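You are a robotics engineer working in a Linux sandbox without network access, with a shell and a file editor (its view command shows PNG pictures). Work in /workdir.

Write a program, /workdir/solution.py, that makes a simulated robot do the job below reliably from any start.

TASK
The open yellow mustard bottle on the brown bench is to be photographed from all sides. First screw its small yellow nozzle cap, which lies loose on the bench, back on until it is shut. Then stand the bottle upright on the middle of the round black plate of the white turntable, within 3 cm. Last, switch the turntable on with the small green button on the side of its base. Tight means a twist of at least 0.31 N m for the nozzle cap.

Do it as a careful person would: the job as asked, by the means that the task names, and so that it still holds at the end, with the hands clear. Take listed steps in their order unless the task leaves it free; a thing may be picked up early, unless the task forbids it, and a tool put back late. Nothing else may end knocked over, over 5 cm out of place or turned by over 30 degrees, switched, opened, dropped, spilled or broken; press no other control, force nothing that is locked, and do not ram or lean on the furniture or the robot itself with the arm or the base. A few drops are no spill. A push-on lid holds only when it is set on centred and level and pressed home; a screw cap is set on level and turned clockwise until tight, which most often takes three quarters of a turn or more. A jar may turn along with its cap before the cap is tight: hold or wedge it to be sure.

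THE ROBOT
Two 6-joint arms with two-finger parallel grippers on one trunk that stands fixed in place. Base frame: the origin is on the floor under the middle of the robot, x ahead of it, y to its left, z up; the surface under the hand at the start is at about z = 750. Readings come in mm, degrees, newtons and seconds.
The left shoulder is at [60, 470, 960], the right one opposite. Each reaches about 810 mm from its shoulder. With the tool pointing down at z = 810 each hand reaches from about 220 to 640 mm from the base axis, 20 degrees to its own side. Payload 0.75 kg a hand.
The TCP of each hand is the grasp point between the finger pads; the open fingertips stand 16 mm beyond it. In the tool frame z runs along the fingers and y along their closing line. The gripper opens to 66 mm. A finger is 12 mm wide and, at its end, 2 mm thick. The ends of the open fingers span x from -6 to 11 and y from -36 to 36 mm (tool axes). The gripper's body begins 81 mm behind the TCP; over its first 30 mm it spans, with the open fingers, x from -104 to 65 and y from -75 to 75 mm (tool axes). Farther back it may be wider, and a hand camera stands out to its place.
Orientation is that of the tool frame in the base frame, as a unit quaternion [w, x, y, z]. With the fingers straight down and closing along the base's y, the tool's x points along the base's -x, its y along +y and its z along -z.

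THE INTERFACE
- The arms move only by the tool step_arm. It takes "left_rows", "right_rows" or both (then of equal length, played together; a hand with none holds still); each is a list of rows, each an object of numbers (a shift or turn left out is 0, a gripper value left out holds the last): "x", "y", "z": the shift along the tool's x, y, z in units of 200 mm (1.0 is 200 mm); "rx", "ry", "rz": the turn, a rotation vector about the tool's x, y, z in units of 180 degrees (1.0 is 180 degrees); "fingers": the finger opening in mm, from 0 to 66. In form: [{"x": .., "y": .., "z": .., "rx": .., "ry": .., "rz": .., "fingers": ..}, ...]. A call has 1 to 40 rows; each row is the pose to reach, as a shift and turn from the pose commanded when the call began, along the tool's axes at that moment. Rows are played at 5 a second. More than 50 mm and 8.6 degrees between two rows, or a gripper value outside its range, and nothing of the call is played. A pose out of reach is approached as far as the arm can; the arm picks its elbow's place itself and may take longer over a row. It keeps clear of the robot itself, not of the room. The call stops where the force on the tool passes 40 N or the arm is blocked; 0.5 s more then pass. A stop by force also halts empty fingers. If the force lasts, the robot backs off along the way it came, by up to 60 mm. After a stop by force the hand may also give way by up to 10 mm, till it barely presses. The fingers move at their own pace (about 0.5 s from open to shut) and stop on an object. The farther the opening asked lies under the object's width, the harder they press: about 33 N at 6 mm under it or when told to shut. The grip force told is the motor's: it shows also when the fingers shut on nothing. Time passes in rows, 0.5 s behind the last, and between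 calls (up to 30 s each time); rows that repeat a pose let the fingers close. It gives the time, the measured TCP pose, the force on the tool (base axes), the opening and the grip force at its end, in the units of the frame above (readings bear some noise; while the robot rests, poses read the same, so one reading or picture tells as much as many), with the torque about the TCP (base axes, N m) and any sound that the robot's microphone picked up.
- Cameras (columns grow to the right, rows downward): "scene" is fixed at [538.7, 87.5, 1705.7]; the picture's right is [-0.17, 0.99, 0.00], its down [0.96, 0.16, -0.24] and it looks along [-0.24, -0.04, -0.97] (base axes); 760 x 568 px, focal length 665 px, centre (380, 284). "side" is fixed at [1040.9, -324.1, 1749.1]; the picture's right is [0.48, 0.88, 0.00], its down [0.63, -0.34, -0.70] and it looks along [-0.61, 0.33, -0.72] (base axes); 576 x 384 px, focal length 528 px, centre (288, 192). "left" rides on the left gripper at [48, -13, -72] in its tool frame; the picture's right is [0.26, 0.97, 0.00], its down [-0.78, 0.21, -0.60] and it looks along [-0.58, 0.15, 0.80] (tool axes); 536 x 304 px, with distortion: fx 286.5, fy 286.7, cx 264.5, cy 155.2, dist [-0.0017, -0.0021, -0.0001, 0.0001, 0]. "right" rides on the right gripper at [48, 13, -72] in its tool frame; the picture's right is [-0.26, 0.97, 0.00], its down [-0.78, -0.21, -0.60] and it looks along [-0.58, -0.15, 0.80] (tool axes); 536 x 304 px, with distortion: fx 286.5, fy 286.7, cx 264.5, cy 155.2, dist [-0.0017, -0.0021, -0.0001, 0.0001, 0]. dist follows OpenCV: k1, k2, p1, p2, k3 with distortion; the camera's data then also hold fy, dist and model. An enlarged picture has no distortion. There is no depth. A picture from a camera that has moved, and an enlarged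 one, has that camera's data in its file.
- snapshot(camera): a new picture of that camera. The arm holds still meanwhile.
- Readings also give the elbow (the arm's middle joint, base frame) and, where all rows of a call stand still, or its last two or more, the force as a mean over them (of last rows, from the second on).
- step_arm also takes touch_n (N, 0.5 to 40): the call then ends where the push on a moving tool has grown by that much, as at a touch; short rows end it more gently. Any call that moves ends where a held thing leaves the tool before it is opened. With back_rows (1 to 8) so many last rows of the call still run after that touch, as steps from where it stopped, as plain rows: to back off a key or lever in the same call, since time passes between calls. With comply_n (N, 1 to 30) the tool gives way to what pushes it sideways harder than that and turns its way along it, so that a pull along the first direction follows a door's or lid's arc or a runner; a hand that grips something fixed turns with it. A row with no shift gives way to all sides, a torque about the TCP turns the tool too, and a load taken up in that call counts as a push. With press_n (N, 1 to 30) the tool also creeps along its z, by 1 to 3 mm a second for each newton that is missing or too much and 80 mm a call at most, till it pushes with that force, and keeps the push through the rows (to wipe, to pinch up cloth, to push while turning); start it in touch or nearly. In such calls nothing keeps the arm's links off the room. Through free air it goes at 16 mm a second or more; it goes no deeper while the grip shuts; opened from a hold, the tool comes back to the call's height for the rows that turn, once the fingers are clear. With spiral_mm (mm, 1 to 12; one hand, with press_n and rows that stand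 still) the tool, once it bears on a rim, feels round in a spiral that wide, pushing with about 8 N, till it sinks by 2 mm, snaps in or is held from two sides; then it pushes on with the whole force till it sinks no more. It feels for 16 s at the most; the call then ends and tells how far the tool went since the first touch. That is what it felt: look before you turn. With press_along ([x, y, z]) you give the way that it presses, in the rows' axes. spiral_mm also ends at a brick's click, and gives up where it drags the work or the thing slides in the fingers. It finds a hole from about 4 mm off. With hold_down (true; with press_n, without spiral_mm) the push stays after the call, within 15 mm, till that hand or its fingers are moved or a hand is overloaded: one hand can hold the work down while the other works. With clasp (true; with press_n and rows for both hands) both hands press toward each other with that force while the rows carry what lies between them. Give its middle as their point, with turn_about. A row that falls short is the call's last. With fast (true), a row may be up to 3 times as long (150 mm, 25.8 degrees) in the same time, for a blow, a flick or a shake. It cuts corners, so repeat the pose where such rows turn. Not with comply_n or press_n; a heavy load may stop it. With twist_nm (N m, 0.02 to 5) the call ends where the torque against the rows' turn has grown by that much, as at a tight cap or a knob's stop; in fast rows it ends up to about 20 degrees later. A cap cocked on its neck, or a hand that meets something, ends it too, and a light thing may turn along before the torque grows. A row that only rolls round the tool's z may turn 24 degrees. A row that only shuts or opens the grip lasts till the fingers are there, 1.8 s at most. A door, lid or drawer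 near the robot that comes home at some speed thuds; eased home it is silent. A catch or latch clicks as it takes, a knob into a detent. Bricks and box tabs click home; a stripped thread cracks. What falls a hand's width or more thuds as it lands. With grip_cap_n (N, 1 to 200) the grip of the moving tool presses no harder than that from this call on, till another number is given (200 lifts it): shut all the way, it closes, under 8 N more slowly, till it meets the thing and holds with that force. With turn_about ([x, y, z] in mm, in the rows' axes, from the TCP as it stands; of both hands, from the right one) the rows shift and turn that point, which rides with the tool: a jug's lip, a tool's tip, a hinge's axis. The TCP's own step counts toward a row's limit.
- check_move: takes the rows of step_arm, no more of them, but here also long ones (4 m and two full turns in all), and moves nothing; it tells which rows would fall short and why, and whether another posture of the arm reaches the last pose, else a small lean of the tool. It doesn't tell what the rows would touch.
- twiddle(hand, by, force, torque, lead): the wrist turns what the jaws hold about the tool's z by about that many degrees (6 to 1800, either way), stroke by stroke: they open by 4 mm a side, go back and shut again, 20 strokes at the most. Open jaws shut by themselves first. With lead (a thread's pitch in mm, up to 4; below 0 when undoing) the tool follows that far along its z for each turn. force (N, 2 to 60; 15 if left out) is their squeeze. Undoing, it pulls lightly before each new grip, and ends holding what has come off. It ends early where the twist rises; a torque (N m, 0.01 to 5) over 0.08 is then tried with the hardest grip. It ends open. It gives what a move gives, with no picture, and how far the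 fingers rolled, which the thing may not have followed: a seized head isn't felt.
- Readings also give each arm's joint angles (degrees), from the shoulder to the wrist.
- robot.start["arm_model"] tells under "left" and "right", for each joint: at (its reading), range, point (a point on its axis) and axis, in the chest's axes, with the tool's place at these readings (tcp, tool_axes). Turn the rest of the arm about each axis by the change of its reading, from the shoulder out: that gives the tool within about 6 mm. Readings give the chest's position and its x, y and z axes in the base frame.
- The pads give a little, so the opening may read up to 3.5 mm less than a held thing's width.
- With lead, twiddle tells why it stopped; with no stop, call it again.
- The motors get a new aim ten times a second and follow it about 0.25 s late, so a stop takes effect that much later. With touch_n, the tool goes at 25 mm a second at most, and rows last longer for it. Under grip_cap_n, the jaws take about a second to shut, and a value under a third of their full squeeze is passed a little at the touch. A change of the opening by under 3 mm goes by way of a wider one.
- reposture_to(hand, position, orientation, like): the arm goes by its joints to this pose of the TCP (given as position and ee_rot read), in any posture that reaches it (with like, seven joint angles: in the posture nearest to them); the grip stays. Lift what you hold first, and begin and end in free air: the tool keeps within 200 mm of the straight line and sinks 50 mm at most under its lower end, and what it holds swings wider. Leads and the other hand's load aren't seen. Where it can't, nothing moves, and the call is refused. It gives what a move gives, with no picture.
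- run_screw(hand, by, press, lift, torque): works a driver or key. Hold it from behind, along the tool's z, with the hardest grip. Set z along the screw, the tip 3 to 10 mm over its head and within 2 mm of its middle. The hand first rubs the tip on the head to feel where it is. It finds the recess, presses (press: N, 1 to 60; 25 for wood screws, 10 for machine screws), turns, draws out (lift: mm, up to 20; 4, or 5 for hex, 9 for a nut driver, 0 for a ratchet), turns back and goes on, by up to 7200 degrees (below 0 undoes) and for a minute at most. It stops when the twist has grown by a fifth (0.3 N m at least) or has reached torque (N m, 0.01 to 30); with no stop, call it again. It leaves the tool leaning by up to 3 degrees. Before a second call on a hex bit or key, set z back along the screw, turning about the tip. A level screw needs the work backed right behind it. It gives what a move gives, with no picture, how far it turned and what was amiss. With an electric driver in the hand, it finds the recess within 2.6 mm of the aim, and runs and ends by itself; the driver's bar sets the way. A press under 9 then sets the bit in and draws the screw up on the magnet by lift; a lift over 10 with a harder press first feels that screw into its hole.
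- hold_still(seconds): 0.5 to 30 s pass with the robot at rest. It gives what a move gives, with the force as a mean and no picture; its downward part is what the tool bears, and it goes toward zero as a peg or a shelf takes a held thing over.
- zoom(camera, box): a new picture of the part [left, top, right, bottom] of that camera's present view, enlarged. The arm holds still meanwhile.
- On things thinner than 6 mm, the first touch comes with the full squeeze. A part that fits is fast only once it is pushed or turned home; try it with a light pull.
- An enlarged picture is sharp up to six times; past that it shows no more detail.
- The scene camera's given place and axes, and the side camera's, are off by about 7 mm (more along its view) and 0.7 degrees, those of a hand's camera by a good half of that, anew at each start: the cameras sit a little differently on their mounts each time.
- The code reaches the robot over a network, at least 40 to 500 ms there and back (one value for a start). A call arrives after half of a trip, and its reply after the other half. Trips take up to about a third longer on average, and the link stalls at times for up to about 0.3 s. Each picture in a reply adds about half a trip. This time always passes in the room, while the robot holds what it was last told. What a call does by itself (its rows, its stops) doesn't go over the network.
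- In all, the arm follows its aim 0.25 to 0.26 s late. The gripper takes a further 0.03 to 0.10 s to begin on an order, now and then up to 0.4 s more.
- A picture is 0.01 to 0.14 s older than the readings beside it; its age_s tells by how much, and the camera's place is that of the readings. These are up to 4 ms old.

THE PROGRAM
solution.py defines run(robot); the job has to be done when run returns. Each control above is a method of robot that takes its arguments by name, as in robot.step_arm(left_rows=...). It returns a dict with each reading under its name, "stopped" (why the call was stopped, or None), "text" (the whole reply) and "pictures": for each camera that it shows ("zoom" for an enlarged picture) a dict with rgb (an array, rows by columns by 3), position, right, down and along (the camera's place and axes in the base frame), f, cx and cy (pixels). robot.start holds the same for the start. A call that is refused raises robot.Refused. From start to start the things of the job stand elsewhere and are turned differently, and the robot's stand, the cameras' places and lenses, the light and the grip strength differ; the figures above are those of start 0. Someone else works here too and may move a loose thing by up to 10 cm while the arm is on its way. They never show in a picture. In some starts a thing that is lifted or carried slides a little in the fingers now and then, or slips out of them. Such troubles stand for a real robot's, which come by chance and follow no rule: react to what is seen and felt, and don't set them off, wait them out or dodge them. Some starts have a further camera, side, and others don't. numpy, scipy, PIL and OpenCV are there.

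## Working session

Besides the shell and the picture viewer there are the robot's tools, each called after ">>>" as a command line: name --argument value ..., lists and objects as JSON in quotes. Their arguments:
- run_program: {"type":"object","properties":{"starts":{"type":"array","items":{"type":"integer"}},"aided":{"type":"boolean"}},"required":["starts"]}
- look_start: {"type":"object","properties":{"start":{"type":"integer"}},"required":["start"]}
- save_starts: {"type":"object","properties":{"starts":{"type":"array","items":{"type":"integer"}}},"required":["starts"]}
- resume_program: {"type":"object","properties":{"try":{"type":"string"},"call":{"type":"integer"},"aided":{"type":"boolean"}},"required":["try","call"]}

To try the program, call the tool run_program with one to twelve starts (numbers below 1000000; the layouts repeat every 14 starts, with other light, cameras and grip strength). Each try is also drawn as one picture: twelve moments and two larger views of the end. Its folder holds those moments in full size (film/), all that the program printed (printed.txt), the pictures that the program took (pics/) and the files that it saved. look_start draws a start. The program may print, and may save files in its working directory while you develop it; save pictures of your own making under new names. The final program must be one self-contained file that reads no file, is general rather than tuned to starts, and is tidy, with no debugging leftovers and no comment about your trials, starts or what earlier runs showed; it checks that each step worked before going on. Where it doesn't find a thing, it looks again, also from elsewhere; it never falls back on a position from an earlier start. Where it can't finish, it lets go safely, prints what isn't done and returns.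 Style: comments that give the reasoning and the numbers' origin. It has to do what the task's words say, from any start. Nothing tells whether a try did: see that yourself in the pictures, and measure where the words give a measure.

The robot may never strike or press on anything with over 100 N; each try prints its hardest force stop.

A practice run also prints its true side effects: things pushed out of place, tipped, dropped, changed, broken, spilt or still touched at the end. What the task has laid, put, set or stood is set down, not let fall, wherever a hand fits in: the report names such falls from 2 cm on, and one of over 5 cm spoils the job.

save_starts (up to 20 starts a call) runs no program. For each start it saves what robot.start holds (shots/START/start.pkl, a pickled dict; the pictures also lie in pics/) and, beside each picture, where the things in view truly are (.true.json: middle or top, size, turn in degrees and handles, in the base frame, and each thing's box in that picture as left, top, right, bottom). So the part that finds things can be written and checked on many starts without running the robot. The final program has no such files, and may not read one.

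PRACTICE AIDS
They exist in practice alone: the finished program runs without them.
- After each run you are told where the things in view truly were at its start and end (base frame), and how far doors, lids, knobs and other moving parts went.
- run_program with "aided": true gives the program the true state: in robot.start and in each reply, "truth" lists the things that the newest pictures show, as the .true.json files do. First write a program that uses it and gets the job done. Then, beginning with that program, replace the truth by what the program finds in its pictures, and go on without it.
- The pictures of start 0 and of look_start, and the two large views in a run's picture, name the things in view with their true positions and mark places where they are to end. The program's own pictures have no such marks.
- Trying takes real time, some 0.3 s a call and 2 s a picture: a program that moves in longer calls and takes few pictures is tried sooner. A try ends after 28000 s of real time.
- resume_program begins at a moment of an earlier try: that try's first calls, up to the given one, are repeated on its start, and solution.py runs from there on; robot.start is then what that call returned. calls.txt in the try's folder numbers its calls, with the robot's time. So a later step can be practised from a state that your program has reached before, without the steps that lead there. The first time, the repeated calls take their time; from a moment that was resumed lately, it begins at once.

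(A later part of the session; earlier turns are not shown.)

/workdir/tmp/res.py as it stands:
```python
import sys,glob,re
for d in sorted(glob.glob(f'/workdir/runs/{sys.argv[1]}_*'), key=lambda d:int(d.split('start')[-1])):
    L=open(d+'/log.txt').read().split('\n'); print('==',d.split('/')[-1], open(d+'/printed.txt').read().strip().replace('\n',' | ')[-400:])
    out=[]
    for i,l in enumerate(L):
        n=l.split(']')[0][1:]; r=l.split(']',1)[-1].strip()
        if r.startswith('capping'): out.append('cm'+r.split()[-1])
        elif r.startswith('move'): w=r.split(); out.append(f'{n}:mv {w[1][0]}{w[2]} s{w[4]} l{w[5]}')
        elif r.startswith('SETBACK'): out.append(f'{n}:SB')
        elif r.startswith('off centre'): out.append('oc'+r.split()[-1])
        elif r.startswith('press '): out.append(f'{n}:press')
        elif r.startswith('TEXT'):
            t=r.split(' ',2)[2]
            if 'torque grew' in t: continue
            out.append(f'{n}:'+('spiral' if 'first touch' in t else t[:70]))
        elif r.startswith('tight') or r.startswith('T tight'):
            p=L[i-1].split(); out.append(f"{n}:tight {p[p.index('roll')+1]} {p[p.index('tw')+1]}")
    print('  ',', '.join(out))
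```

>>> run_program --starts '[182,183,184,185,186,187,188,189,190,191,192,193]'

```text
start 182: the program ran to its end; ended at 418 s after 257 calls; force stops 0; side effects: none; picture: runs/052_start182/film.png
truly, at the start (base frame, mm): mustard bottle middle [573.0, 27.0, 830.0], turned 180.0 degrees; photo turntable top [470.0, 200.0, 797.0], turned 0.0 degrees; turntable button middle [373.0, 142.0, 769.0], slid to -0.0 (shut 0.0, open 2.0); nozzle cap middle [400.0, -98.0, 767.0], turned 180.0 degrees; turntable plate middle [470.0, 200.0, 793.0], turned to -0.0 degrees (shut 0.0, open 90.0); photo turntable middle [470.0, 200.0, 768.0], turned -90.0 degrees; battery pack middle [576.0, 200.0, 769.0], turned -90.0 degrees; soup can middle [620.0, -198.0, 801.0], turned 180.0 degrees
truly, at the end (base frame, mm): mustard bottle middle [473.0, 187.0, 877.0], turned 68.0 degrees; photo turntable top [470.0, 200.0, 797.0], turned -48.0 degrees; turntable button middle [373.0, 142.0, 769.0], slid to -0.0 (shut 0.0, open 2.0); nozzle cap middle [473.0, 187.0, 966.0], turned 93.0 degrees
truly, parts that move: turntable button slides from 0 (shut) to 2 (open) mm: -0 at the start, -0 to 1.5 on the way, -0 at the end; turntable plate turns from 0 (shut) to 90 (open) degrees: -0 at the start, -1.2 to 188.8 on the way, 188.8 at the end

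start 183: the program ran to its end; ended at 402 s after 271 calls; force stops 0; side effects: none; picture: runs/052_start183/film.png
truly, at the start (base frame, mm): mustard bottle middle [444.0, -171.0, 830.0], turned 180.0 degrees; photo turntable top [470.0, 100.0, 797.0], turned 0.0 degrees; turntable button middle [373.0, 42.0, 769.0], slid to -0.0 (shut 0.0, open 2.0); turntable plate middle [470.0, 100.0, 793.0], turned to -0.0 degrees (shut 0.0, open 90.0); photo turntable middle [470.0, 100.0, 768.0], turned -90.0 degrees; battery pack middle [576.0, 100.0, 769.0], turned -90.0 degrees; nozzle cap middle [299.0, -230.0, 767.0], turned 180.0 degrees; soup can middle [519.0, -330.0, 801.0], turned 180.0 degrees
truly, at the end (base frame, mm): mustard bottle middle [470.0, 95.0, 877.0], turned -129.0 degrees; photo turntable top [470.0, 100.0, 797.0], turned -53.0 degrees; turntable button middle [373.0, 42.0, 769.0], slid to -0.0 (shut 0.0, open 2.0); soup can middle [519.0, -330.0, 801.0], turned 180.0 degrees
truly, parts that move: turntable button slides from 0 (shut) to 2 (open) mm: -0 at the start, -0 to 1.1 on the way, -0 at the end; turntable plate turns from 0 (shut) to 90 (open) degrees: -0 at the start, -0 to 189.6 on the way, 189.6 at the end
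Setback: the bottle slides in the fingers.

start 184: the program ran to its end; ended at 367 s after 253 calls; force stops 0; side effects: none; picture: runs/052_start184/film.png
truly, at the start (base frame, mm): mustard bottle middle [510.0, -114.0, 830.0], turned 180.0 degrees; photo turntable top [470.0, 150.0, 797.0], turned 0.0 degrees; turntable button middle [373.0, 92.0, 769.0], slid to -0.0 (shut 0.0, open 2.0); turntable plate middle [470.0, 150.0, 793.0], turned to -0.0 degrees (shut 0.0, open 90.0); nozzle cap middle [400.0, -100.0, 767.0], turned -180.0 degrees; photo turntable middle [470.0, 150.0, 768.0], turned -90.0 degrees; battery pack middle [576.0, 150.0, 769.0], turned -90.0 degrees; soup can middle [620.0, -200.0, 801.0], turned 180.0 degrees
truly, at the end (base frame, mm): mustard bottle middle [471.0, 136.0, 877.0], turned -144.0 degrees; photo turntable top [470.0, 150.0, 797.0], turned -68.0 degrees; turntable button middle [373.0, 92.0, 769.0], slid to -0.0 (shut 0.0, open 2.0); nozzle cap middle [471.0, 136.0, 966.0], turned -127.0 degrees
truly, parts that move: turntable button slides from 0 (shut) to 2 (open) mm: -0 at the start, -0 to 1 on the way, -0 at the end; turntable plate turns from 0 (shut) to 90 (open) degrees: -0 at the start, -0 to 176.6 on the way, 176.6 at the end

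start 185: the program ran to its end; ended at 404 s after 273 calls; force stops 0; side effects: none; picture: runs/052_start185/film.png
truly, at the start (base frame, mm): mustard bottle middle [420.0, 56.0, 830.0], turned 180.0 degrees; photo turntable top [420.0, 200.0, 797.0], turned 0.0 degrees; turntable button middle [323.0, 142.0, 769.0], slid to -0.0 (shut 0.0, open 2.0); turntable plate middle [420.0, 200.0, 793.0], turned to -0.0 degrees (shut 0.0, open 90.0); photo turntable middle [420.0, 200.0, 768.0], turned -90.0 degrees; nozzle cap middle [350.0, -188.0, 767.0], turned -180.0 degrees; battery pack middle [526.0, 200.0, 769.0], turned -90.0 degrees; soup can middle [570.0, -288.0, 801.0], turned 180.0 degrees
truly, at the end (base frame, mm): mustard bottle middle [425.0, 200.0, 877.0], turned 53.0 degrees; photo turntable top [420.0, 200.0, 797.0], turned -74.0 degrees; turntable button middle [323.0, 142.0, 769.0], slid to -0.0 (shut 0.0, open 2.0); nozzle cap middle [425.0, 200.0, 966.0], turned 140.0 degrees
truly, parts that move: turntable button slides from 0 (shut) to 2 (open) mm: -0 at the start, -0 to 1.1 on the way, -0 at the end; turntable plate turns from 0 (shut) to 90 (open) degrees: -0 at the start, -1.2 to 169.4 on the way, 169.4 at the end

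start 186: the program ran to its end; ended at 435 s after 288 calls; force stops 0; side effects: none; picture: runs/052_start186/film.png
truly, at the start (base frame, mm): mustard bottle middle [563.0, -51.0, 830.0], turned 180.0 degrees; photo turntable top [470.0, 200.0, 797.0], turned 0.0 degrees; turntable button middle [373.0, 142.0, 769.0], slid to -0.0 (shut 0.0, open 2.0); nozzle cap middle [400.0, -99.0, 767.0], turned -180.0 degrees; turntable plate middle [470.0, 200.0, 793.0], turned to -0.0 degrees (shut 0.0, open 90.0); photo turntable middle [470.0, 200.0, 768.0], turned -90.0 degrees; battery pack middle [576.0, 200.0, 769.0], turned -90.0 degrees; soup can middle [620.0, -199.0, 801.0], turned 180.0 degrees
truly, at the end (base frame, mm): mustard bottle middle [478.0, 183.0, 877.0], turned -112.0 degrees; photo turntable top [470.0, 200.0, 797.0], turned -45.0 degrees; turntable button middle [373.0, 142.0, 769.0], slid to -0.0 (shut 0.0, open 2.0); nozzle cap middle [478.0, 183.0, 966.0], turned 92.0 degrees
truly, parts that move: turntable button slides from 0 (shut) to 2 (open) mm: -0 at the start, -0 to 1.8 on the way, -0 at the end; turntable plate turns from 0 (shut) to 90 (open) degrees: -0 at the start, -0 to 193.5 on the way, 193.5 at the end

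start 187: the program ran to its end; ended at 408 s after 274 calls; force stops 0; side effects: none; picture: runs/052_start187/film.png
truly, at the start (base frame, mm): mustard bottle middle [370.0, 26.0, 830.0], turned 180.0 degrees; photo turntable top [520.0, 200.0, 797.0], turned 0.0 degrees; turntable button middle [423.0, 142.0, 769.0], slid to -0.0 (shut 0.0, open 2.0); turntable plate middle [520.0, 200.0, 793.0], turned to -0.0 degrees (shut 0.0, open 90.0); photo turntable middle [520.0, 200.0, 768.0], turned -90.0 degrees; nozzle cap middle [308.0, -130.0, 767.0], turned -180.0 degrees; battery pack middle [626.0, 200.0, 769.0], turned -90.0 degrees; soup can middle [528.0, -230.0, 801.0], turned 180.0 degrees
truly, at the end (base frame, mm): mustard bottle middle [516.0, 196.0, 877.0], turned 45.0 degrees; photo turntable top [520.0, 200.0, 797.0], turned -75.0 degrees; turntable button middle [423.0, 142.0, 769.0], slid to -0.0 (shut 0.0, open 2.0); nozzle cap middle [516.0, 196.0, 966.0], turned 111.0 degrees
truly, parts that move: turntable button slides from 0 (shut) to 2 (open) mm: -0 at the start, -0 to 1.4 on the way, -0 at the end; turntable plate turns from 0 (shut) to 90 (open) degrees: -0 at the start, -0.3 to 173.4 on the way, 173.4 at the end

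start 188: the program ran to its end; ended at 453 s after 287 calls; force stops 0; side effects: none; picture: runs/052_start188/film.png
truly, at the start (base frame, mm): mustard bottle middle [389.0, -147.0, 830.0], turned 180.0 degrees; photo turntable top [470.0, 150.0, 797.0], turned 0.0 degrees; turntable button middle [373.0, 92.0, 769.0], slid to -0.0 (shut 0.0, open 2.0); nozzle cap middle [400.0, -245.0, 767.0], turned -180.0 degrees; turntable plate middle [470.0, 150.0, 793.0], turned to -0.0 degrees (shut 0.0, open 90.0); photo turntable middle [470.0, 150.0, 768.0], turned -90.0 degrees; battery pack middle [576.0, 150.0, 769.0], turned -90.0 degrees; soup can middle [620.0, -345.0, 801.0], turned 180.0 degrees
truly, at the end (base frame, mm): mustard bottle middle [474.0, 144.0, 877.0], turned -108.0 degrees; photo turntable top [470.0, 150.0, 797.0], turned -59.0 degrees; turntable button middle [373.0, 92.0, 769.0], slid to -0.0 (shut 0.0, open 2.0); nozzle cap middle [474.0, 144.0, 966.0], turned 148.0 degrees
truly, parts that move: turntable button slides from 0 (shut) to 2 (open) mm: -0 at the start, -0 to 1.7 on the way, -0 at the end; turntable plate turns from 0 (shut) to 90 (open) degrees: -0 at the start, -2.2 to 179.7 on the way, 179.7 at the end

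start 189: the program ran to its end; ended at 365 s after 256 calls; force stops 0; side effects: none; picture: runs/052_start189/film.png
truly, at the start (base frame, mm): mustard bottle middle [391.0, -55.0, 830.0], turned 180.0 degrees; photo turntable top [470.0, 150.0, 797.0], turned 0.0 degrees; turntable button middle [373.0, 92.0, 769.0], slid to -0.0 (shut 0.0, open 2.0); nozzle cap middle [287.0, -180.0, 767.0], turned 180.0 degrees; soup can middle [507.0, -280.0, 801.0], turned 180.0 degrees; turntable plate middle [470.0, 150.0, 793.0], turned to -0.0 degrees (shut 0.0, open 90.0); photo turntable middle [470.0, 150.0, 768.0], turned -90.0 degrees; battery pack middle [576.0, 150.0, 769.0], turned -90.0 degrees
truly, at the end (base frame, mm): mustard bottle middle [469.0, 142.0, 877.0], turned -144.0 degrees; photo turntable top [470.0, 150.0, 797.0], turned -76.0 degrees; turntable button middle [373.0, 92.0, 769.0], slid to -0.0 (shut 0.0, open 2.0); soup can middle [507.0, -280.0, 801.0], turned 180.0 degrees; nozzle cap middle [469.0, 142.0, 966.0], turned 136.0 degrees
truly, parts that move: turntable button slides from 0 (shut) to 2 (open) mm: -0 at the start, -0 to 1.3 on the way, -0 at the end; turntable plate turns from 0 (shut) to 90 (open) degrees: -0 at the start, -0.7 to 172.5 on the way, 172.5 at the end

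start 190: the program ran to its end; ended at 386 s after 246 calls; force stops 0; side effects: none; picture: runs/052_start190/film.png
truly, at the start (base frame, mm): mustard bottle middle [453.0, -168.0, 830.0], turned 180.0 degrees; photo turntable top [470.0, 100.0, 797.0], turned 0.0 degrees; turntable button middle [373.0, 42.0, 769.0], slid to -0.0 (shut 0.0, open 2.0); nozzle cap middle [353.0, -230.0, 767.0], turned -180.0 degrees; turntable plate middle [470.0, 100.0, 793.0], turned to -0.0 degrees (shut 0.0, open 90.0); soup can middle [573.0, -330.0, 801.0], turned 180.0 degrees; photo turntable middle [470.0, 100.0, 768.0], turned -90.0 degrees; battery pack middle [576.0, 100.0, 769.0], turned -90.0 degrees
truly, at the end (base frame, mm): mustard bottle middle [469.0, 93.0, 877.0], turned -146.0 degrees; photo turntable top [470.0, 100.0, 797.0], turned -69.0 degrees; turntable button middle [373.0, 42.0, 769.0], slid to -0.0 (shut 0.0, open 2.0)
truly, parts that move: turntable button slides from 0 (shut) to 2 (open) mm: -0 at the start, -0 to 0.9 on the way, -0 at the end; turntable plate turns from 0 (shut) to 90 (open) degrees: -0 at the start, -0.1 to 174.2 on the way, 174.2 at the end

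start 191: the program ran to its end; ended at 372 s after 250 calls; force stops 0; side effects: none; picture: runs/052_start191/film.png
truly, at the start (base frame, mm): mustard bottle middle [327.0, -112.0, 830.0], turned 180.0 degrees; photo turntable top [470.0, 200.0, 797.0], turned 0.0 degrees; turntable button middle [373.0, 142.0, 769.0], slid to -0.0 (shut 0.0, open 2.0); nozzle cap middle [400.0, -235.0, 767.0], turned 180.0 degrees; turntable plate middle [470.0, 200.0, 793.0], turned to -0.0 degrees (shut 0.0, open 90.0); photo turntable middle [470.0, 200.0, 768.0], turned -90.0 degrees; battery pack middle [576.0, 200.0, 769.0], turned -90.0 degrees; soup can middle [620.0, -335.0, 801.0], turned 180.0 degrees
truly, at the end (base frame, mm): mustard bottle middle [466.0, 188.0, 877.0], turned -122.0 degrees; photo turntable top [470.0, 200.0, 797.0], turned -68.0 degrees; turntable button middle [373.0, 142.0, 769.0], slid to -0.0 (shut 0.0, open 2.0); nozzle cap middle [466.0, 188.0, 966.0], turned 139.0 degrees
truly, parts that move: turntable button slides from 0 (shut) to 2 (open) mm: -0 at the start, -0 to 1.3 on the way, -0 at the end; turntable plate turns from 0 (shut) to 90 (open) degrees: -0 at the start, -0 to 175.7 on the way, 175.7 at the end

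start 192: the program ran to its end; ended at 444 s after 289 calls; force stops 0; side effects: none; picture: runs/052_start192/film.png
truly, at the start (base frame, mm): mustard bottle middle [316.0, -46.0, 830.0], turned 180.0 degrees; photo turntable top [520.0, 200.0, 797.0], turned 0.0 degrees; turntable button middle [423.0, 142.0, 769.0], slid to -0.0 (shut 0.0, open 2.0); nozzle cap middle [319.0, -130.0, 767.0], turned 180.0 degrees; soup can middle [539.0, -230.0, 801.0], turned 180.0 degrees; turntable plate middle [520.0, 200.0, 793.0], turned to -0.0 degrees (shut 0.0, open 90.0); photo turntable middle [520.0, 200.0, 768.0], turned -90.0 degrees
truly, at the end (base frame, mm): mustard bottle middle [524.0, 190.0, 877.0], turned -107.0 degrees; photo turntable top [520.0, 200.0, 797.0], turned -44.0 degrees; turntable button middle [423.0, 142.0, 769.0], slid to -0.0 (shut 0.0, open 2.0); nozzle cap middle [524.0, 190.0, 966.0], turned 116.0 degrees
truly, parts that move: turntable button slides from 0 (shut) to 2 (open) mm: -0 at the start, -0 to 1.5 on the way, -0 at the end; turntable plate turns from 0 (shut) to 90 (open) degrees: -0 at the start, -0 to 194.4 on the way, 194.4 at the end
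Setback: the bottle slides in the fingers.

start 193: the program ran to its end; ended at 455 s after 284 calls; force stops 0; side effects: none; picture: runs/052_start193/film.png
truly, at the start (base frame, mm): mustard bottle middle [484.0, -122.0, 830.0], turned 180.0 degrees; photo turntable top [470.0, 100.0, 797.0], turned 0.0 degrees; turntable button middle [373.0, 42.0, 769.0], slid to -0.0 (shut 0.0, open 2.0); turntable plate middle [470.0, 100.0, 793.0], turned to -0.0 degrees (shut 0.0, open 90.0); photo turntable middle [470.0, 100.0, 768.0], turned -90.0 degrees; nozzle cap middle [341.0, -230.0, 767.0], turned 180.0 degrees; battery pack middle [576.0, 100.0, 769.0], turned -90.0 degrees; soup can middle [561.0, -330.0, 801.0], turned 180.0 degrees
truly, at the end (base frame, mm): mustard bottle middle [476.0, 93.0, 877.0], turned -91.0 degrees; photo turntable top [470.0, 100.0, 797.0], turned -31.0 degrees; turntable button middle [373.0, 42.0, 769.0], slid to -0.0 (shut 0.0, open 2.0)
truly, parts that move: turntable button slides from 0 (shut) to 2 (open) mm: -0 at the start, -0 to 1.2 on the way, -0 at the end; turntable plate turns from 0 (shut) to 90 (open) degrees: -0 at the start, -0 to 195.6 on the way, 195.6 at the end
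```

```bash
cd /workdir; python3 tmp/res.py 052; grep -H "plate now" runs/05[12]*/log.txt | awk '{print $1,$4,$5,$6,$7}' | tr '\n' ';'
```

```text
== 052_start182 
   cm-145.0, 5:mv l10 s80 l30, cm25.0, 101:spiral, 167:tight 356.5 0.65, oc263, 178:mv l40 s0 l90, oc12, 234:press, 249:heard: click, oc13
== 052_start183 Setback: the bottle slides in the fingers.
   cm-90.0, 6:mv r70 s0 l30, 29:SB, cm-91.0, 33:mv r70 s0 l30, cm40.0, 185:tight 348.9 0.67, oc215, 196:mv l40 s0 l90, oc4, 249:press, 263:heard: click, oc5
== 052_start184 
   cm-61.0, 7:mv r55 s0 l90, cm10.0, 165:tight 355.2 0.69, oc238, 176:mv l40 s0 l90, oc15, 231:press, 245:heard: click, oc14
== 052_start185 
   cm-70.0, 7:mv l55 s0 l30, cm9.0, 46:mv r70 s0 l30, cm19.0, 187:tight 359.2 0.66, oc280, 198:mv l10 s0 l90, oc5, 252:press, 265:heard: click, oc5
== 052_start186 
   cm-99.0, 7:mv r55 s80 l30, cm-19.0, 54:mv l55 s0 l30, cm28.0, 197:tight 344.3 0.65, oc278, 208:mv l40 s0 l90, oc17, 264:press, 280:heard: click, oc19
== 052_start187 
   cm-33.0, 6:mv l70 s0 l30, cm10.0, 95:spiral, 181:tight 358.3 0.67, oc272, 192:mv l40 s0 l90, oc6, 248:press, 266:heard: click, oc5
== 052_start188 
   cm-52.0, 5:mv r70 s0 l30, cm42.0, 93:spiral, 153:tight 343.6 0.64, oc260, 164:mv l25 s0 l90, oc20, 224:mv l25 s0 l30, oc6, 262:press, 279:heard: click, oc7
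== 052_start189 
   cm-9.0, 6:mv r55 s0 l30, cm24.0, 172:tight 362.8 0.68, oc226, 183:mv l40 s0 l90, oc8, 233:press, 248:heard: click, oc8
== 052_start190 
   cm-90.0, 5:mv r70 s0 l30, cm34.0, 97:spiral, 160:tight 382.1 0.61, oc209, 171:mv l40 s0 l90, oc6, 222:press, 238:heard: click, oc7
== 052_start191 
   cm-35.0, 8:mv r70 s0 l30, cm42.0, 156:tight 357.4 0.68, oc280, 168:mv l25 s0 l90, oc11, 226:press, 242:heard: click, oc12
== 052_start192 Setback: the bottle slides in the fingers.
   cm-22.0, 5:mv r70 s0 l30, 28:SB, cm-22.0, 32:mv r70 s0 l30, cm15.0, 200:tight 365.1 0.69, oc288, 211:mv l40 s0 l90, oc9, 266:press, 281:heard: click, oc11
== 052_start193 
   cm-64.0, 6:mv r55 s0 l30, cm19.0, 101:spiral, 193:tight 369.2 0.66, oc219, 204:mv l25 s0 l90, oc9, 258:press, 276:heard: click, oc9
runs/051_start167/log.txt:[201] [-7.2 9.4 -0. ];runs/051_start169/log.txt:[243] [-4.7 5.3 -0. ];runs/051_start172/log.txt:[277] [-4.6 3.8 -0. ];runs/051_start173/log.txt:[231] [-2.8 -5.5 -0. ];runs/051_start174/log.txt:[194] [ 0.7 2.8 -0.;runs/051_start175/log.txt:[198] [-3.3 -7.4 -0. ];runs/051_start176/log.txt:[200] [-0.5 -1.2 -0. ];runs/051_start177/log.txt:[194] [-4.9 4.1 -0. ];runs/051_start178/log.txt:[367] [-3.9 2.1 -0. ];runs/051_start179/log.txt:[199] [-2. 0.5 -0. ];runs/051_start180/log.txt:[220] [ 0.7 -4.8 -0.;runs/051_start181/log.txt:[211] [-5.2 8. -0. ];runs/052_start182/log.txt:[210] [ 0.8 0.8 -0.;runs/052_start183/log.txt:[226] [-5.3 3.6 -0. ];runs/052_start184/log.txt:[208] [-3.2 -2.2 -0. ];runs/052_start185/log.txt:[230] [ 1.7 -2.2 -0.;runs/052_start186/log.txt:[240] [-1. -2.7 -0. ];runs/052_start187/log.txt:[224] [-0.9 -8.1 -0. ];runs/052_start188/log.txt:[198] [ 2.8 -12.6 -0.;runs/052_start188/log.txt:[240] [-1.5 -2.7 -0. ];runs/052_start189/log.txt:[213] [ 7.7 1.9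 -0.;runs/052_start190/log.txt:[201] [ 0.3 -0. -0.;runs/052_start191/log.txt:[202] [-4. 3.6 -0. ];runs/052_start192/log.txt:[245] [-4.6 2.6 -0. ];runs/052_start193/log.txt:[234] [-2.9 -0.5 -0. ];
```

View /workdir/runs/052_start186/film.png

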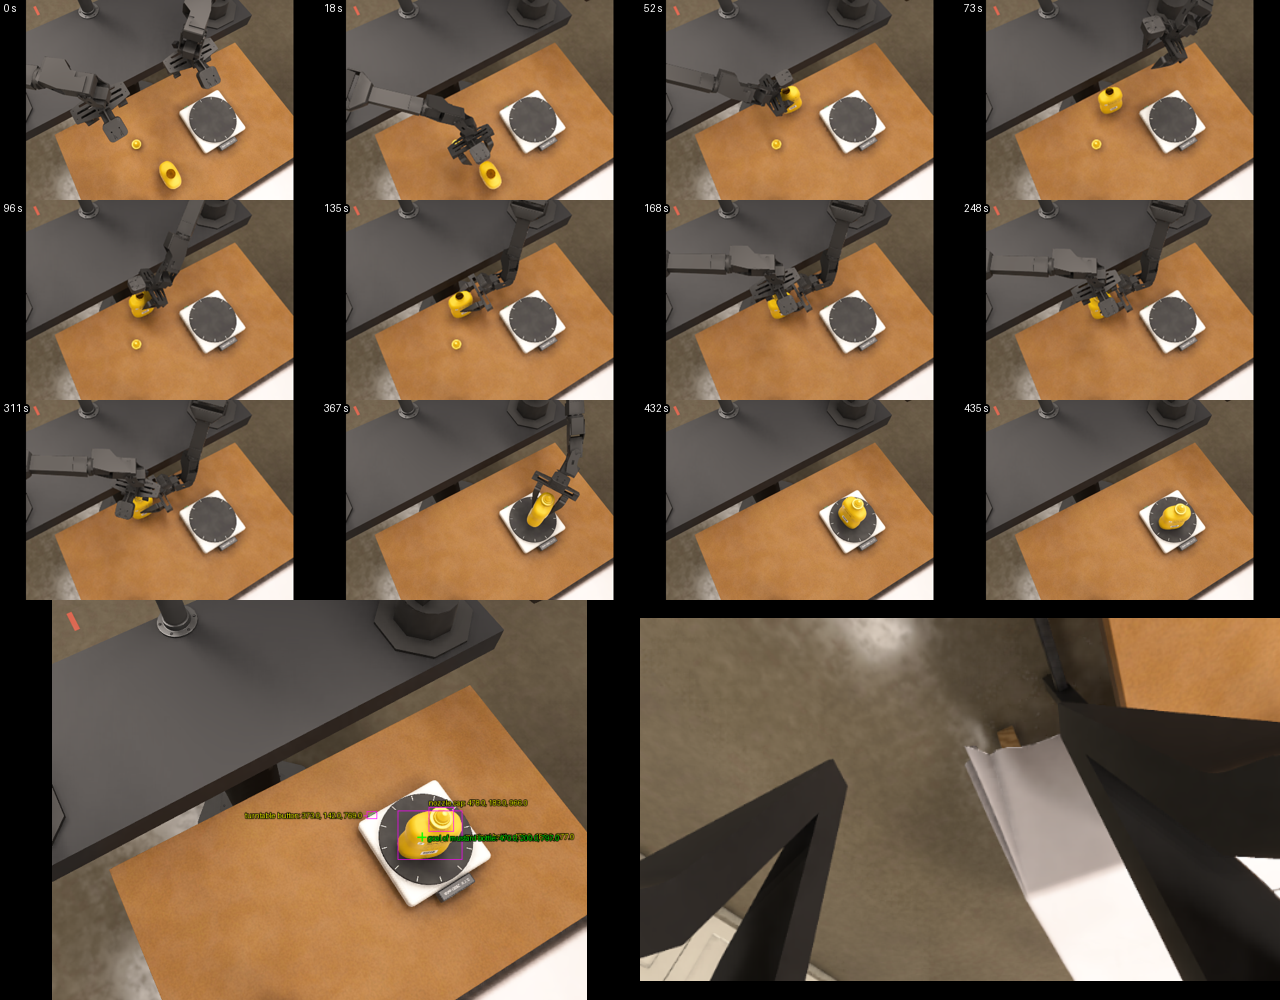

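```bash
cd /workdir && for s in 052_start186 052_start188 051_start172 052_start184; do echo == $s; grep -A32 -B4 "plate now" runs/$s/log.txt | grep "plate now\|fit bottle\|down \[\|survey\|mv " | cut -c1-150 | head -22; done
```

```text
== 052_start186
[239]     fit bottle []
[240]     fit bottle [0.92, 0.9] [476.5 205.3 840.7] up [-0.6  0.7] hd -59
[240] plate now [-1.  -2.7 -0. ]
[241]      down [474.7 206.8 932. ] -9.4 [-7.4, 3.7, -0.5] [ 0.1 -0.7 -0.8  0.6 -0.4 -0.1] 
[242]      down [476.8 205.9 928.4] -7.0 [-4.1, 1.8, 1.9] [ 0.1 -0.7 -0.4  0.3 -0.2  0.2] 
[243]      down [478.2 205.5 924.5] -4.9 [2.3, 0.6, 1.8] [ 0.1 -0.7 -0.2 -0.  -0.3  0.4] 
[244]      down [478.4 205.1 918.7] -4.7 [2.0, -0.9, 2.6] [ 0.1 -0.7 -0.1  0.3 -0.3  0.2] 
[245]      down [478.8 205.5 912.7] -4.7 [1.9, 0.7, 2.9] [ 0.2 -0.8 -0.   0.2 -0.3  0.2] 
[246]      down [478.1 205.5 907. ] -4.4 [2.2, 1.2, 3.4] [ 0.1 -0.6 -0.1  0.2 -0.3  0.2] 
[247]      down [478.1 205.4 900.8] -4.6 [2.5, 0.3, 2.4] [ 0.1 -0.7 -0.1  0.4 -0.2  0.1] 
[248]      down [478.3 205.5 894. ] -5.4 [3.2, 0.4, 3.3] [ 0.1 -0.8 -0.1  0.2 -0.3  0.4] 
[249]      down [478.4 205.5 888.5] -4.9 [1.8, 0.6, 2.8] [ 0.1 -0.8 -0.   0.4 -0.2  0.2] 
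[250]      down [478.8 205.3 884.2] -3.2 [1.7, -0.1, 3.9] [ 0.1 -0.6  0.   0.4 -0.1 -0.1] 
[251]      down [480.5 204.  882.9] 1.5 [0.8, 0.0, 7.7] [ 0.  -0.2  0.2 -0.4 -0.1 -0.3] 
[252]      down [481.9 203.6 882.5] 7.1 [-1.1, -0.1, 10.5] [-0.   0.4  0.3 -0.4 -0.1 -0.6] 
[253]      down [483.9 203.9 881.8] 12.4 [-1.4, 2.6, 15.1] [ 0.2  0.8  0.3 -0.7 -0.3 -0.4] 
[254]      down [485.7 204.5 880.9] 17.5 [-5.9, 4.5, 19.5] [ 0.3  1.4  0.4 -0.4 -0.4 -0.9] 
[257]    mv l [414.6 309.3 915.6] err [ 0.1 -1.7 -1.2] [ 0.   0.2 -0.1] q [   6    2  137   91   39 -127] 66.1 
[259]    mv l [ 261.5  519.  1071.5] err [ 1.5 -1.  -8.5] [-0.6  1.7 -0.5] q [-14 -28 114   0  95   1] 66.1 
[260] survey (array([491., 201., 797.]), -59) None (array([475., 204., 797.]), 0)  0
[262] survey (array([491., 201., 797.]), -240) None (array([474., 204., 797.]), 0)  0
[264] survey (array([491., 201., 797.]), -240) None (array([475., 204., 797.]), 0)  0
== 052_start188
[197]     fit bottle [0.88, 0.31] [467.8 149.7 835.3] up [2.2 2.1] hd -53
[198]     fit bottle [0.41, 0.34] [467.2 165.2 840.5] up [-0.9  0.3] hd -53
[198] plate now [  2.8 -12.6  -0. ]
[199]    mv l [478.3 135.9 941.8] err [ 2.1  0.7 11.1] [-0.6 -0.9  0.1] q [ 31  17 116 -51 -25  41] 49.5 
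[200]      down [479.3 135.6 937.9] -6.2 [-3.9, 3.1, 2.0] [ 0.1 -0.5 -0.5  1.1 -0.9 -0.8] 
[201]      down [480.2 134.7 933.5] -4.6 [-0.7, 1.6, 3.7] [ 0.1 -0.5 -0.3  0.9 -1.  -0.6] 
[202]      down [480.5 134.2 928.8] -3.3 [1.1, 0.1, 3.1] [ 0.  -0.4 -0.1  1.1 -1.1 -0.9] 
[203]      down [480.7 134.  923.2] -2.9 [0.9, 0.5, 3.9] [ 0.1 -0.4 -0.1  1.  -1.  -0.8] 
[204]      down [480.3 134.  916.7] -3.4 [1.7, -1.9, 3.9] [ 0.1 -0.5 -0.1  1.  -0.7 -0.7] 
[205]      down [480.3 134.3 910. ] -4.1 [0.0, -0.2, 3.7] [ 0.1 -0.6 -0.2  0.5 -0.8 -0.3] 
[206]      down [480.3 133.9 904.3] -3.8 [2.5, -1.3, 3.4] [ 0.1 -0.6 -0.1  0.8 -0.7 -0.5] 
[207]      down [480.3 133.8 898.2] -3.9 [0.5, -0.7, 3.9] [ 0.  -0.6 -0.1  0.6 -0.8 -0.4] 
[208]      down [479.8 134.  892. ] -4.1 [-0.3, 0.3, 3.8] [ 0.  -0.6 -0.2  0.4 -0.7 -0.3] 
[209]      down [480.1 133.9 886.7] -3.4 [1.2, -0.3, 3.8] [ 0.1 -0.6 -0.1  0.5 -0.8 -0.4] 
[210]      down [479.9 134.  880.4] -3.7 [1.8, 0.0, 3.1] [ 0.1 -0.6 -0.1  1.  -0.7 -0.7] 
[211]      down [480.1 133.2 879.1] 1.0 [1.0, -0.9, 5.9] [ 0.  -0.1 -0.1  0.7 -0.7 -0.6] 
[212]      down [480.9 132.4 878.7] 6.6 [-1.3, 0.3, 8.9] [ 0.1  0.3 -0.1  0.4 -0.2 -0.5] 
[213]      down [481.6 131.5 877.6] 11.5 [-5.8, 2.3, 11.3] [ 0.   0.8 -0.1  0.2  0.  -0.5] 
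[214]      down [482.9 129.7 876.1] 16.0 [-2.6, -0.2, 13.5] [-0.1  1.   0.1 -0.2  0.2 -0.5] 
[217]    mv l [403.6 232.1 912.2] err [ 0.  -0.1  0.3] [-0.3  0.1 -0.1] q [ 21   9 143 -44 -46  23] 66.2 
[219]    mv l [ 260.9  519.7 1071.7] err [ 0.9 -0.3 -8.3] [-0.1  1.7 -0.2] q [-14 -28 114   0  95   1] 66.2 
[220] survey (array([479., 136., 797.]), -53) None (array([468., 153., 797.]), 0)  0
== 051_start172
[276]     fit bottle [0.74, 0.74] [472.  203.7 840.7] up [1.1 0.3] hd -60
[277]     fit bottle [0.57, 0.53] [447.3 195.2 840. ] up [ 0.1 -0. ] hd -65
[277] plate now [-4.6  3.8 -0. ]
[278]      down [476.6 201.8 932.5] -12.3 [1.2, -0.3, -2.1] [-0.1 -1.6 -0.5  0.7 -0.3 -0. ] 
[279]      down [478.9 202.  933.3] -5.5 [4.9, -1.1, 0.4] [-0.  -1.  -0.3  0.5 -0.1  0. ] 
[280]      down [479.1 202.1 930.9] -1.9 [2.3, -0.5, 3.1] [-0.1 -0.5 -0.3  0.6  0.1 -0.2] 
[281]      down [479.3 202.  925.7] -1.1 [1.5, 0.4, 3.5] [-0.1 -0.5 -0.3  0.2  0.2  0.1] 
[282]      down [479.6 201.8 919.6] -1.2 [2.0, 0.1, 3.4] [-0.  -0.6 -0.1  0.5 -0.  -0.2] 
[283]      down [479.3 202.1 913.4] -1.4 [2.6, 0.4, 2.9] [-0.1 -0.5 -0.3  0.3  0.2 -0.1] 
[284]      down [479.  202.3 907.4] -1.4 [1.6, 0.6, 3.5] [-0.  -0.5 -0.4  0.1  0.2  0.3] 
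[285]      down [479.1 202.1 900.8] -2.0 [2.5, 0.8, 3.1] [-0.  -0.6 -0.3  0.2  0.   0.2] 
[286]      down [479.1 202.  895.4] -1.4 [2.3, -0.3, 2.5] [-0.1 -0.6 -0.3  0.1  0.2  0.3] 
[287]      down [479.3 202.  889.4] -1.4 [1.4, -0.9, 2.9] [-0.1 -0.6 -0.2  0.1  0.2  0.2] 
[288]      down [480.4 201.5 886.7] 1.9 [1.5, 1.0, 4.7] [-0.  -0.3 -0.1  0.1  0.1 -0.3] 
[289]      down [481.1 200.  885.6] 6.8 [1.7, -1.3, 6.6] [-0.2  0.1 -0.  -0.5  0.  -0.3] 
[290]      down [483.  199.6 884.8] 12.0 [-0.2, -0.2, 12.0] [-0.1  0.6  0.2 -0.6  0.1 -0.9] 
[291]      down [484.7 200.1 883.5] 16.7 [-2.4, 1.9, 15.8] [ 0.   1.1  0.1 -1.2 -0.  -0.5] 
[294]    mv l [418.4 309.6 920.2] err [ 1.  -1.2  0.6] [-0.3  0.  -0.2] q [   5    2  135   84   40 -122] 66.1 
[296]    mv l [ 261.1  519.2 1071.5] err [ 1.1 -0.8 -8.5] [-0.8  1.6 -0.4] q [-14 -28 114   0  95   1] 66.1 
[297] survey (array([459., 190., 797.]), -245) None (array([443., 199., 797.]), 0)  41
[299] survey (array([459., 190., 797.]), -245) None (array([443., 199., 797.]), 0)  41
[301] survey (array([459., 190., 797.]), -245) None (array([443., 199., 797.]), 0)  41
== 052_start184
[207]     fit bottle [0.62, 0.63] [469.9 150.5 847.9] up [-1.5 -0.8] hd -73
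[208]     fit bottle [0.8, 0.81] [462.7 164.4 840.9] up [-0.5  0.8] hd -73
[208] plate now [-3.2 -2.2 -0. ]
[209]      down [469.5 145.3 933. ] -4.6 [-8.3, 5.2, 0.9] [-0.1 -0.5 -0.7  0.6 -0.1  0.2] 
[210]      down [471.1 144.6 929.4] -2.2 [-0.4, 0.2, 1.8] [-0.1 -0.6 -0.3  0.6 -0.3  0.3] 
[211]      down [472.1 143.8 924.3] -1.3 [3.1, -0.3, 2.6] [-0.1 -0.7 -0.   0.6 -0.3  0.3] 
[212]      down [472.  144.2 918.8] -0.8 [2.5, -1.8, 2.5] [-0.  -0.6 -0.   0.7 -0.3  0.2] 
[213]      down [472.1 144.1 913.2] -0.4 [2.7, -1.3, 1.7] [-0.1 -0.5 -0.   0.9 -0.2 -0.1] 
[214]      down [472.2 144.1 906.8] -0.8 [3.4, -1.9, 3.0] [-0.1 -0.6 -0.   0.8 -0.2  0. ] 
[215]      down [472.6 144.2 901.1] -0.5 [2.6, -0.9, 2.5] [-0.1 -0.6  0.   0.7 -0.1  0.2] 
[216]      down [472.2 144.5 894.6] -1.0 [2.9, -1.0, 2.1] [-0.1 -0.6 -0.   0.9 -0.1 -0.1] 
[217]      down [472.1 144.4 889.2] -0.4 [4.0, -1.0, 2.7] [-0.  -0.5 -0.1  0.6 -0.1  0.1] 
[218]      down [472.8 144.2 884.7] 1.1 [2.3, -0.5, 4.3] [-0.  -0.5  0.1  1.1 -0.2 -0.5] 
[219]      down [473.8 142.9 883.9] 6.3 [0.6, 0.5, 5.9] [-0.1 -0.   0.3  0.7 -0.3 -1. ] 
[220]      down [474.7 142.  883.3] 11.7 [1.1, 0.7, 9.8] [-0.   0.4  0.3  0.4 -0.5 -1.3] 
[221]      down [476.7 141.7 882.8] 17.2 [0.1, 2.1, 14.4] [ 0.1  0.9  0.5  0.1 -0.5 -1.6] 
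[224]    mv l [440.4 265.1 919.1] err [ 2.6 -0.4  0.5] [-0.4  0.3  0.6] q [  10   10  123   75   45 -119] 65.6 
[226]    mv l [ 264.2  519.5 1076. ] err [ 4.2 -0.5 -4. ] [-0.7  0.7 -0.5] q [-14 -28 113   0  95   0] 65.6 
[227] survey (array([473., 161., 797.]), -252) None (array([459., 163., 797.]), 0)  0
[229] survey (array([474., 161., 797.]), -252) None (array([459., 163., 797.]), 0)  0
[231] survey (array([474., 161., 797.]), -252) None (array([459., 163., 797.]), 0)  0
[232]    mv l [ 292.   109.5 1053.7] err [-1.1  4.1 -6.3] [1.  0.7 0.1] q [ 69   6  88 -26  78  73] 65.6 
```

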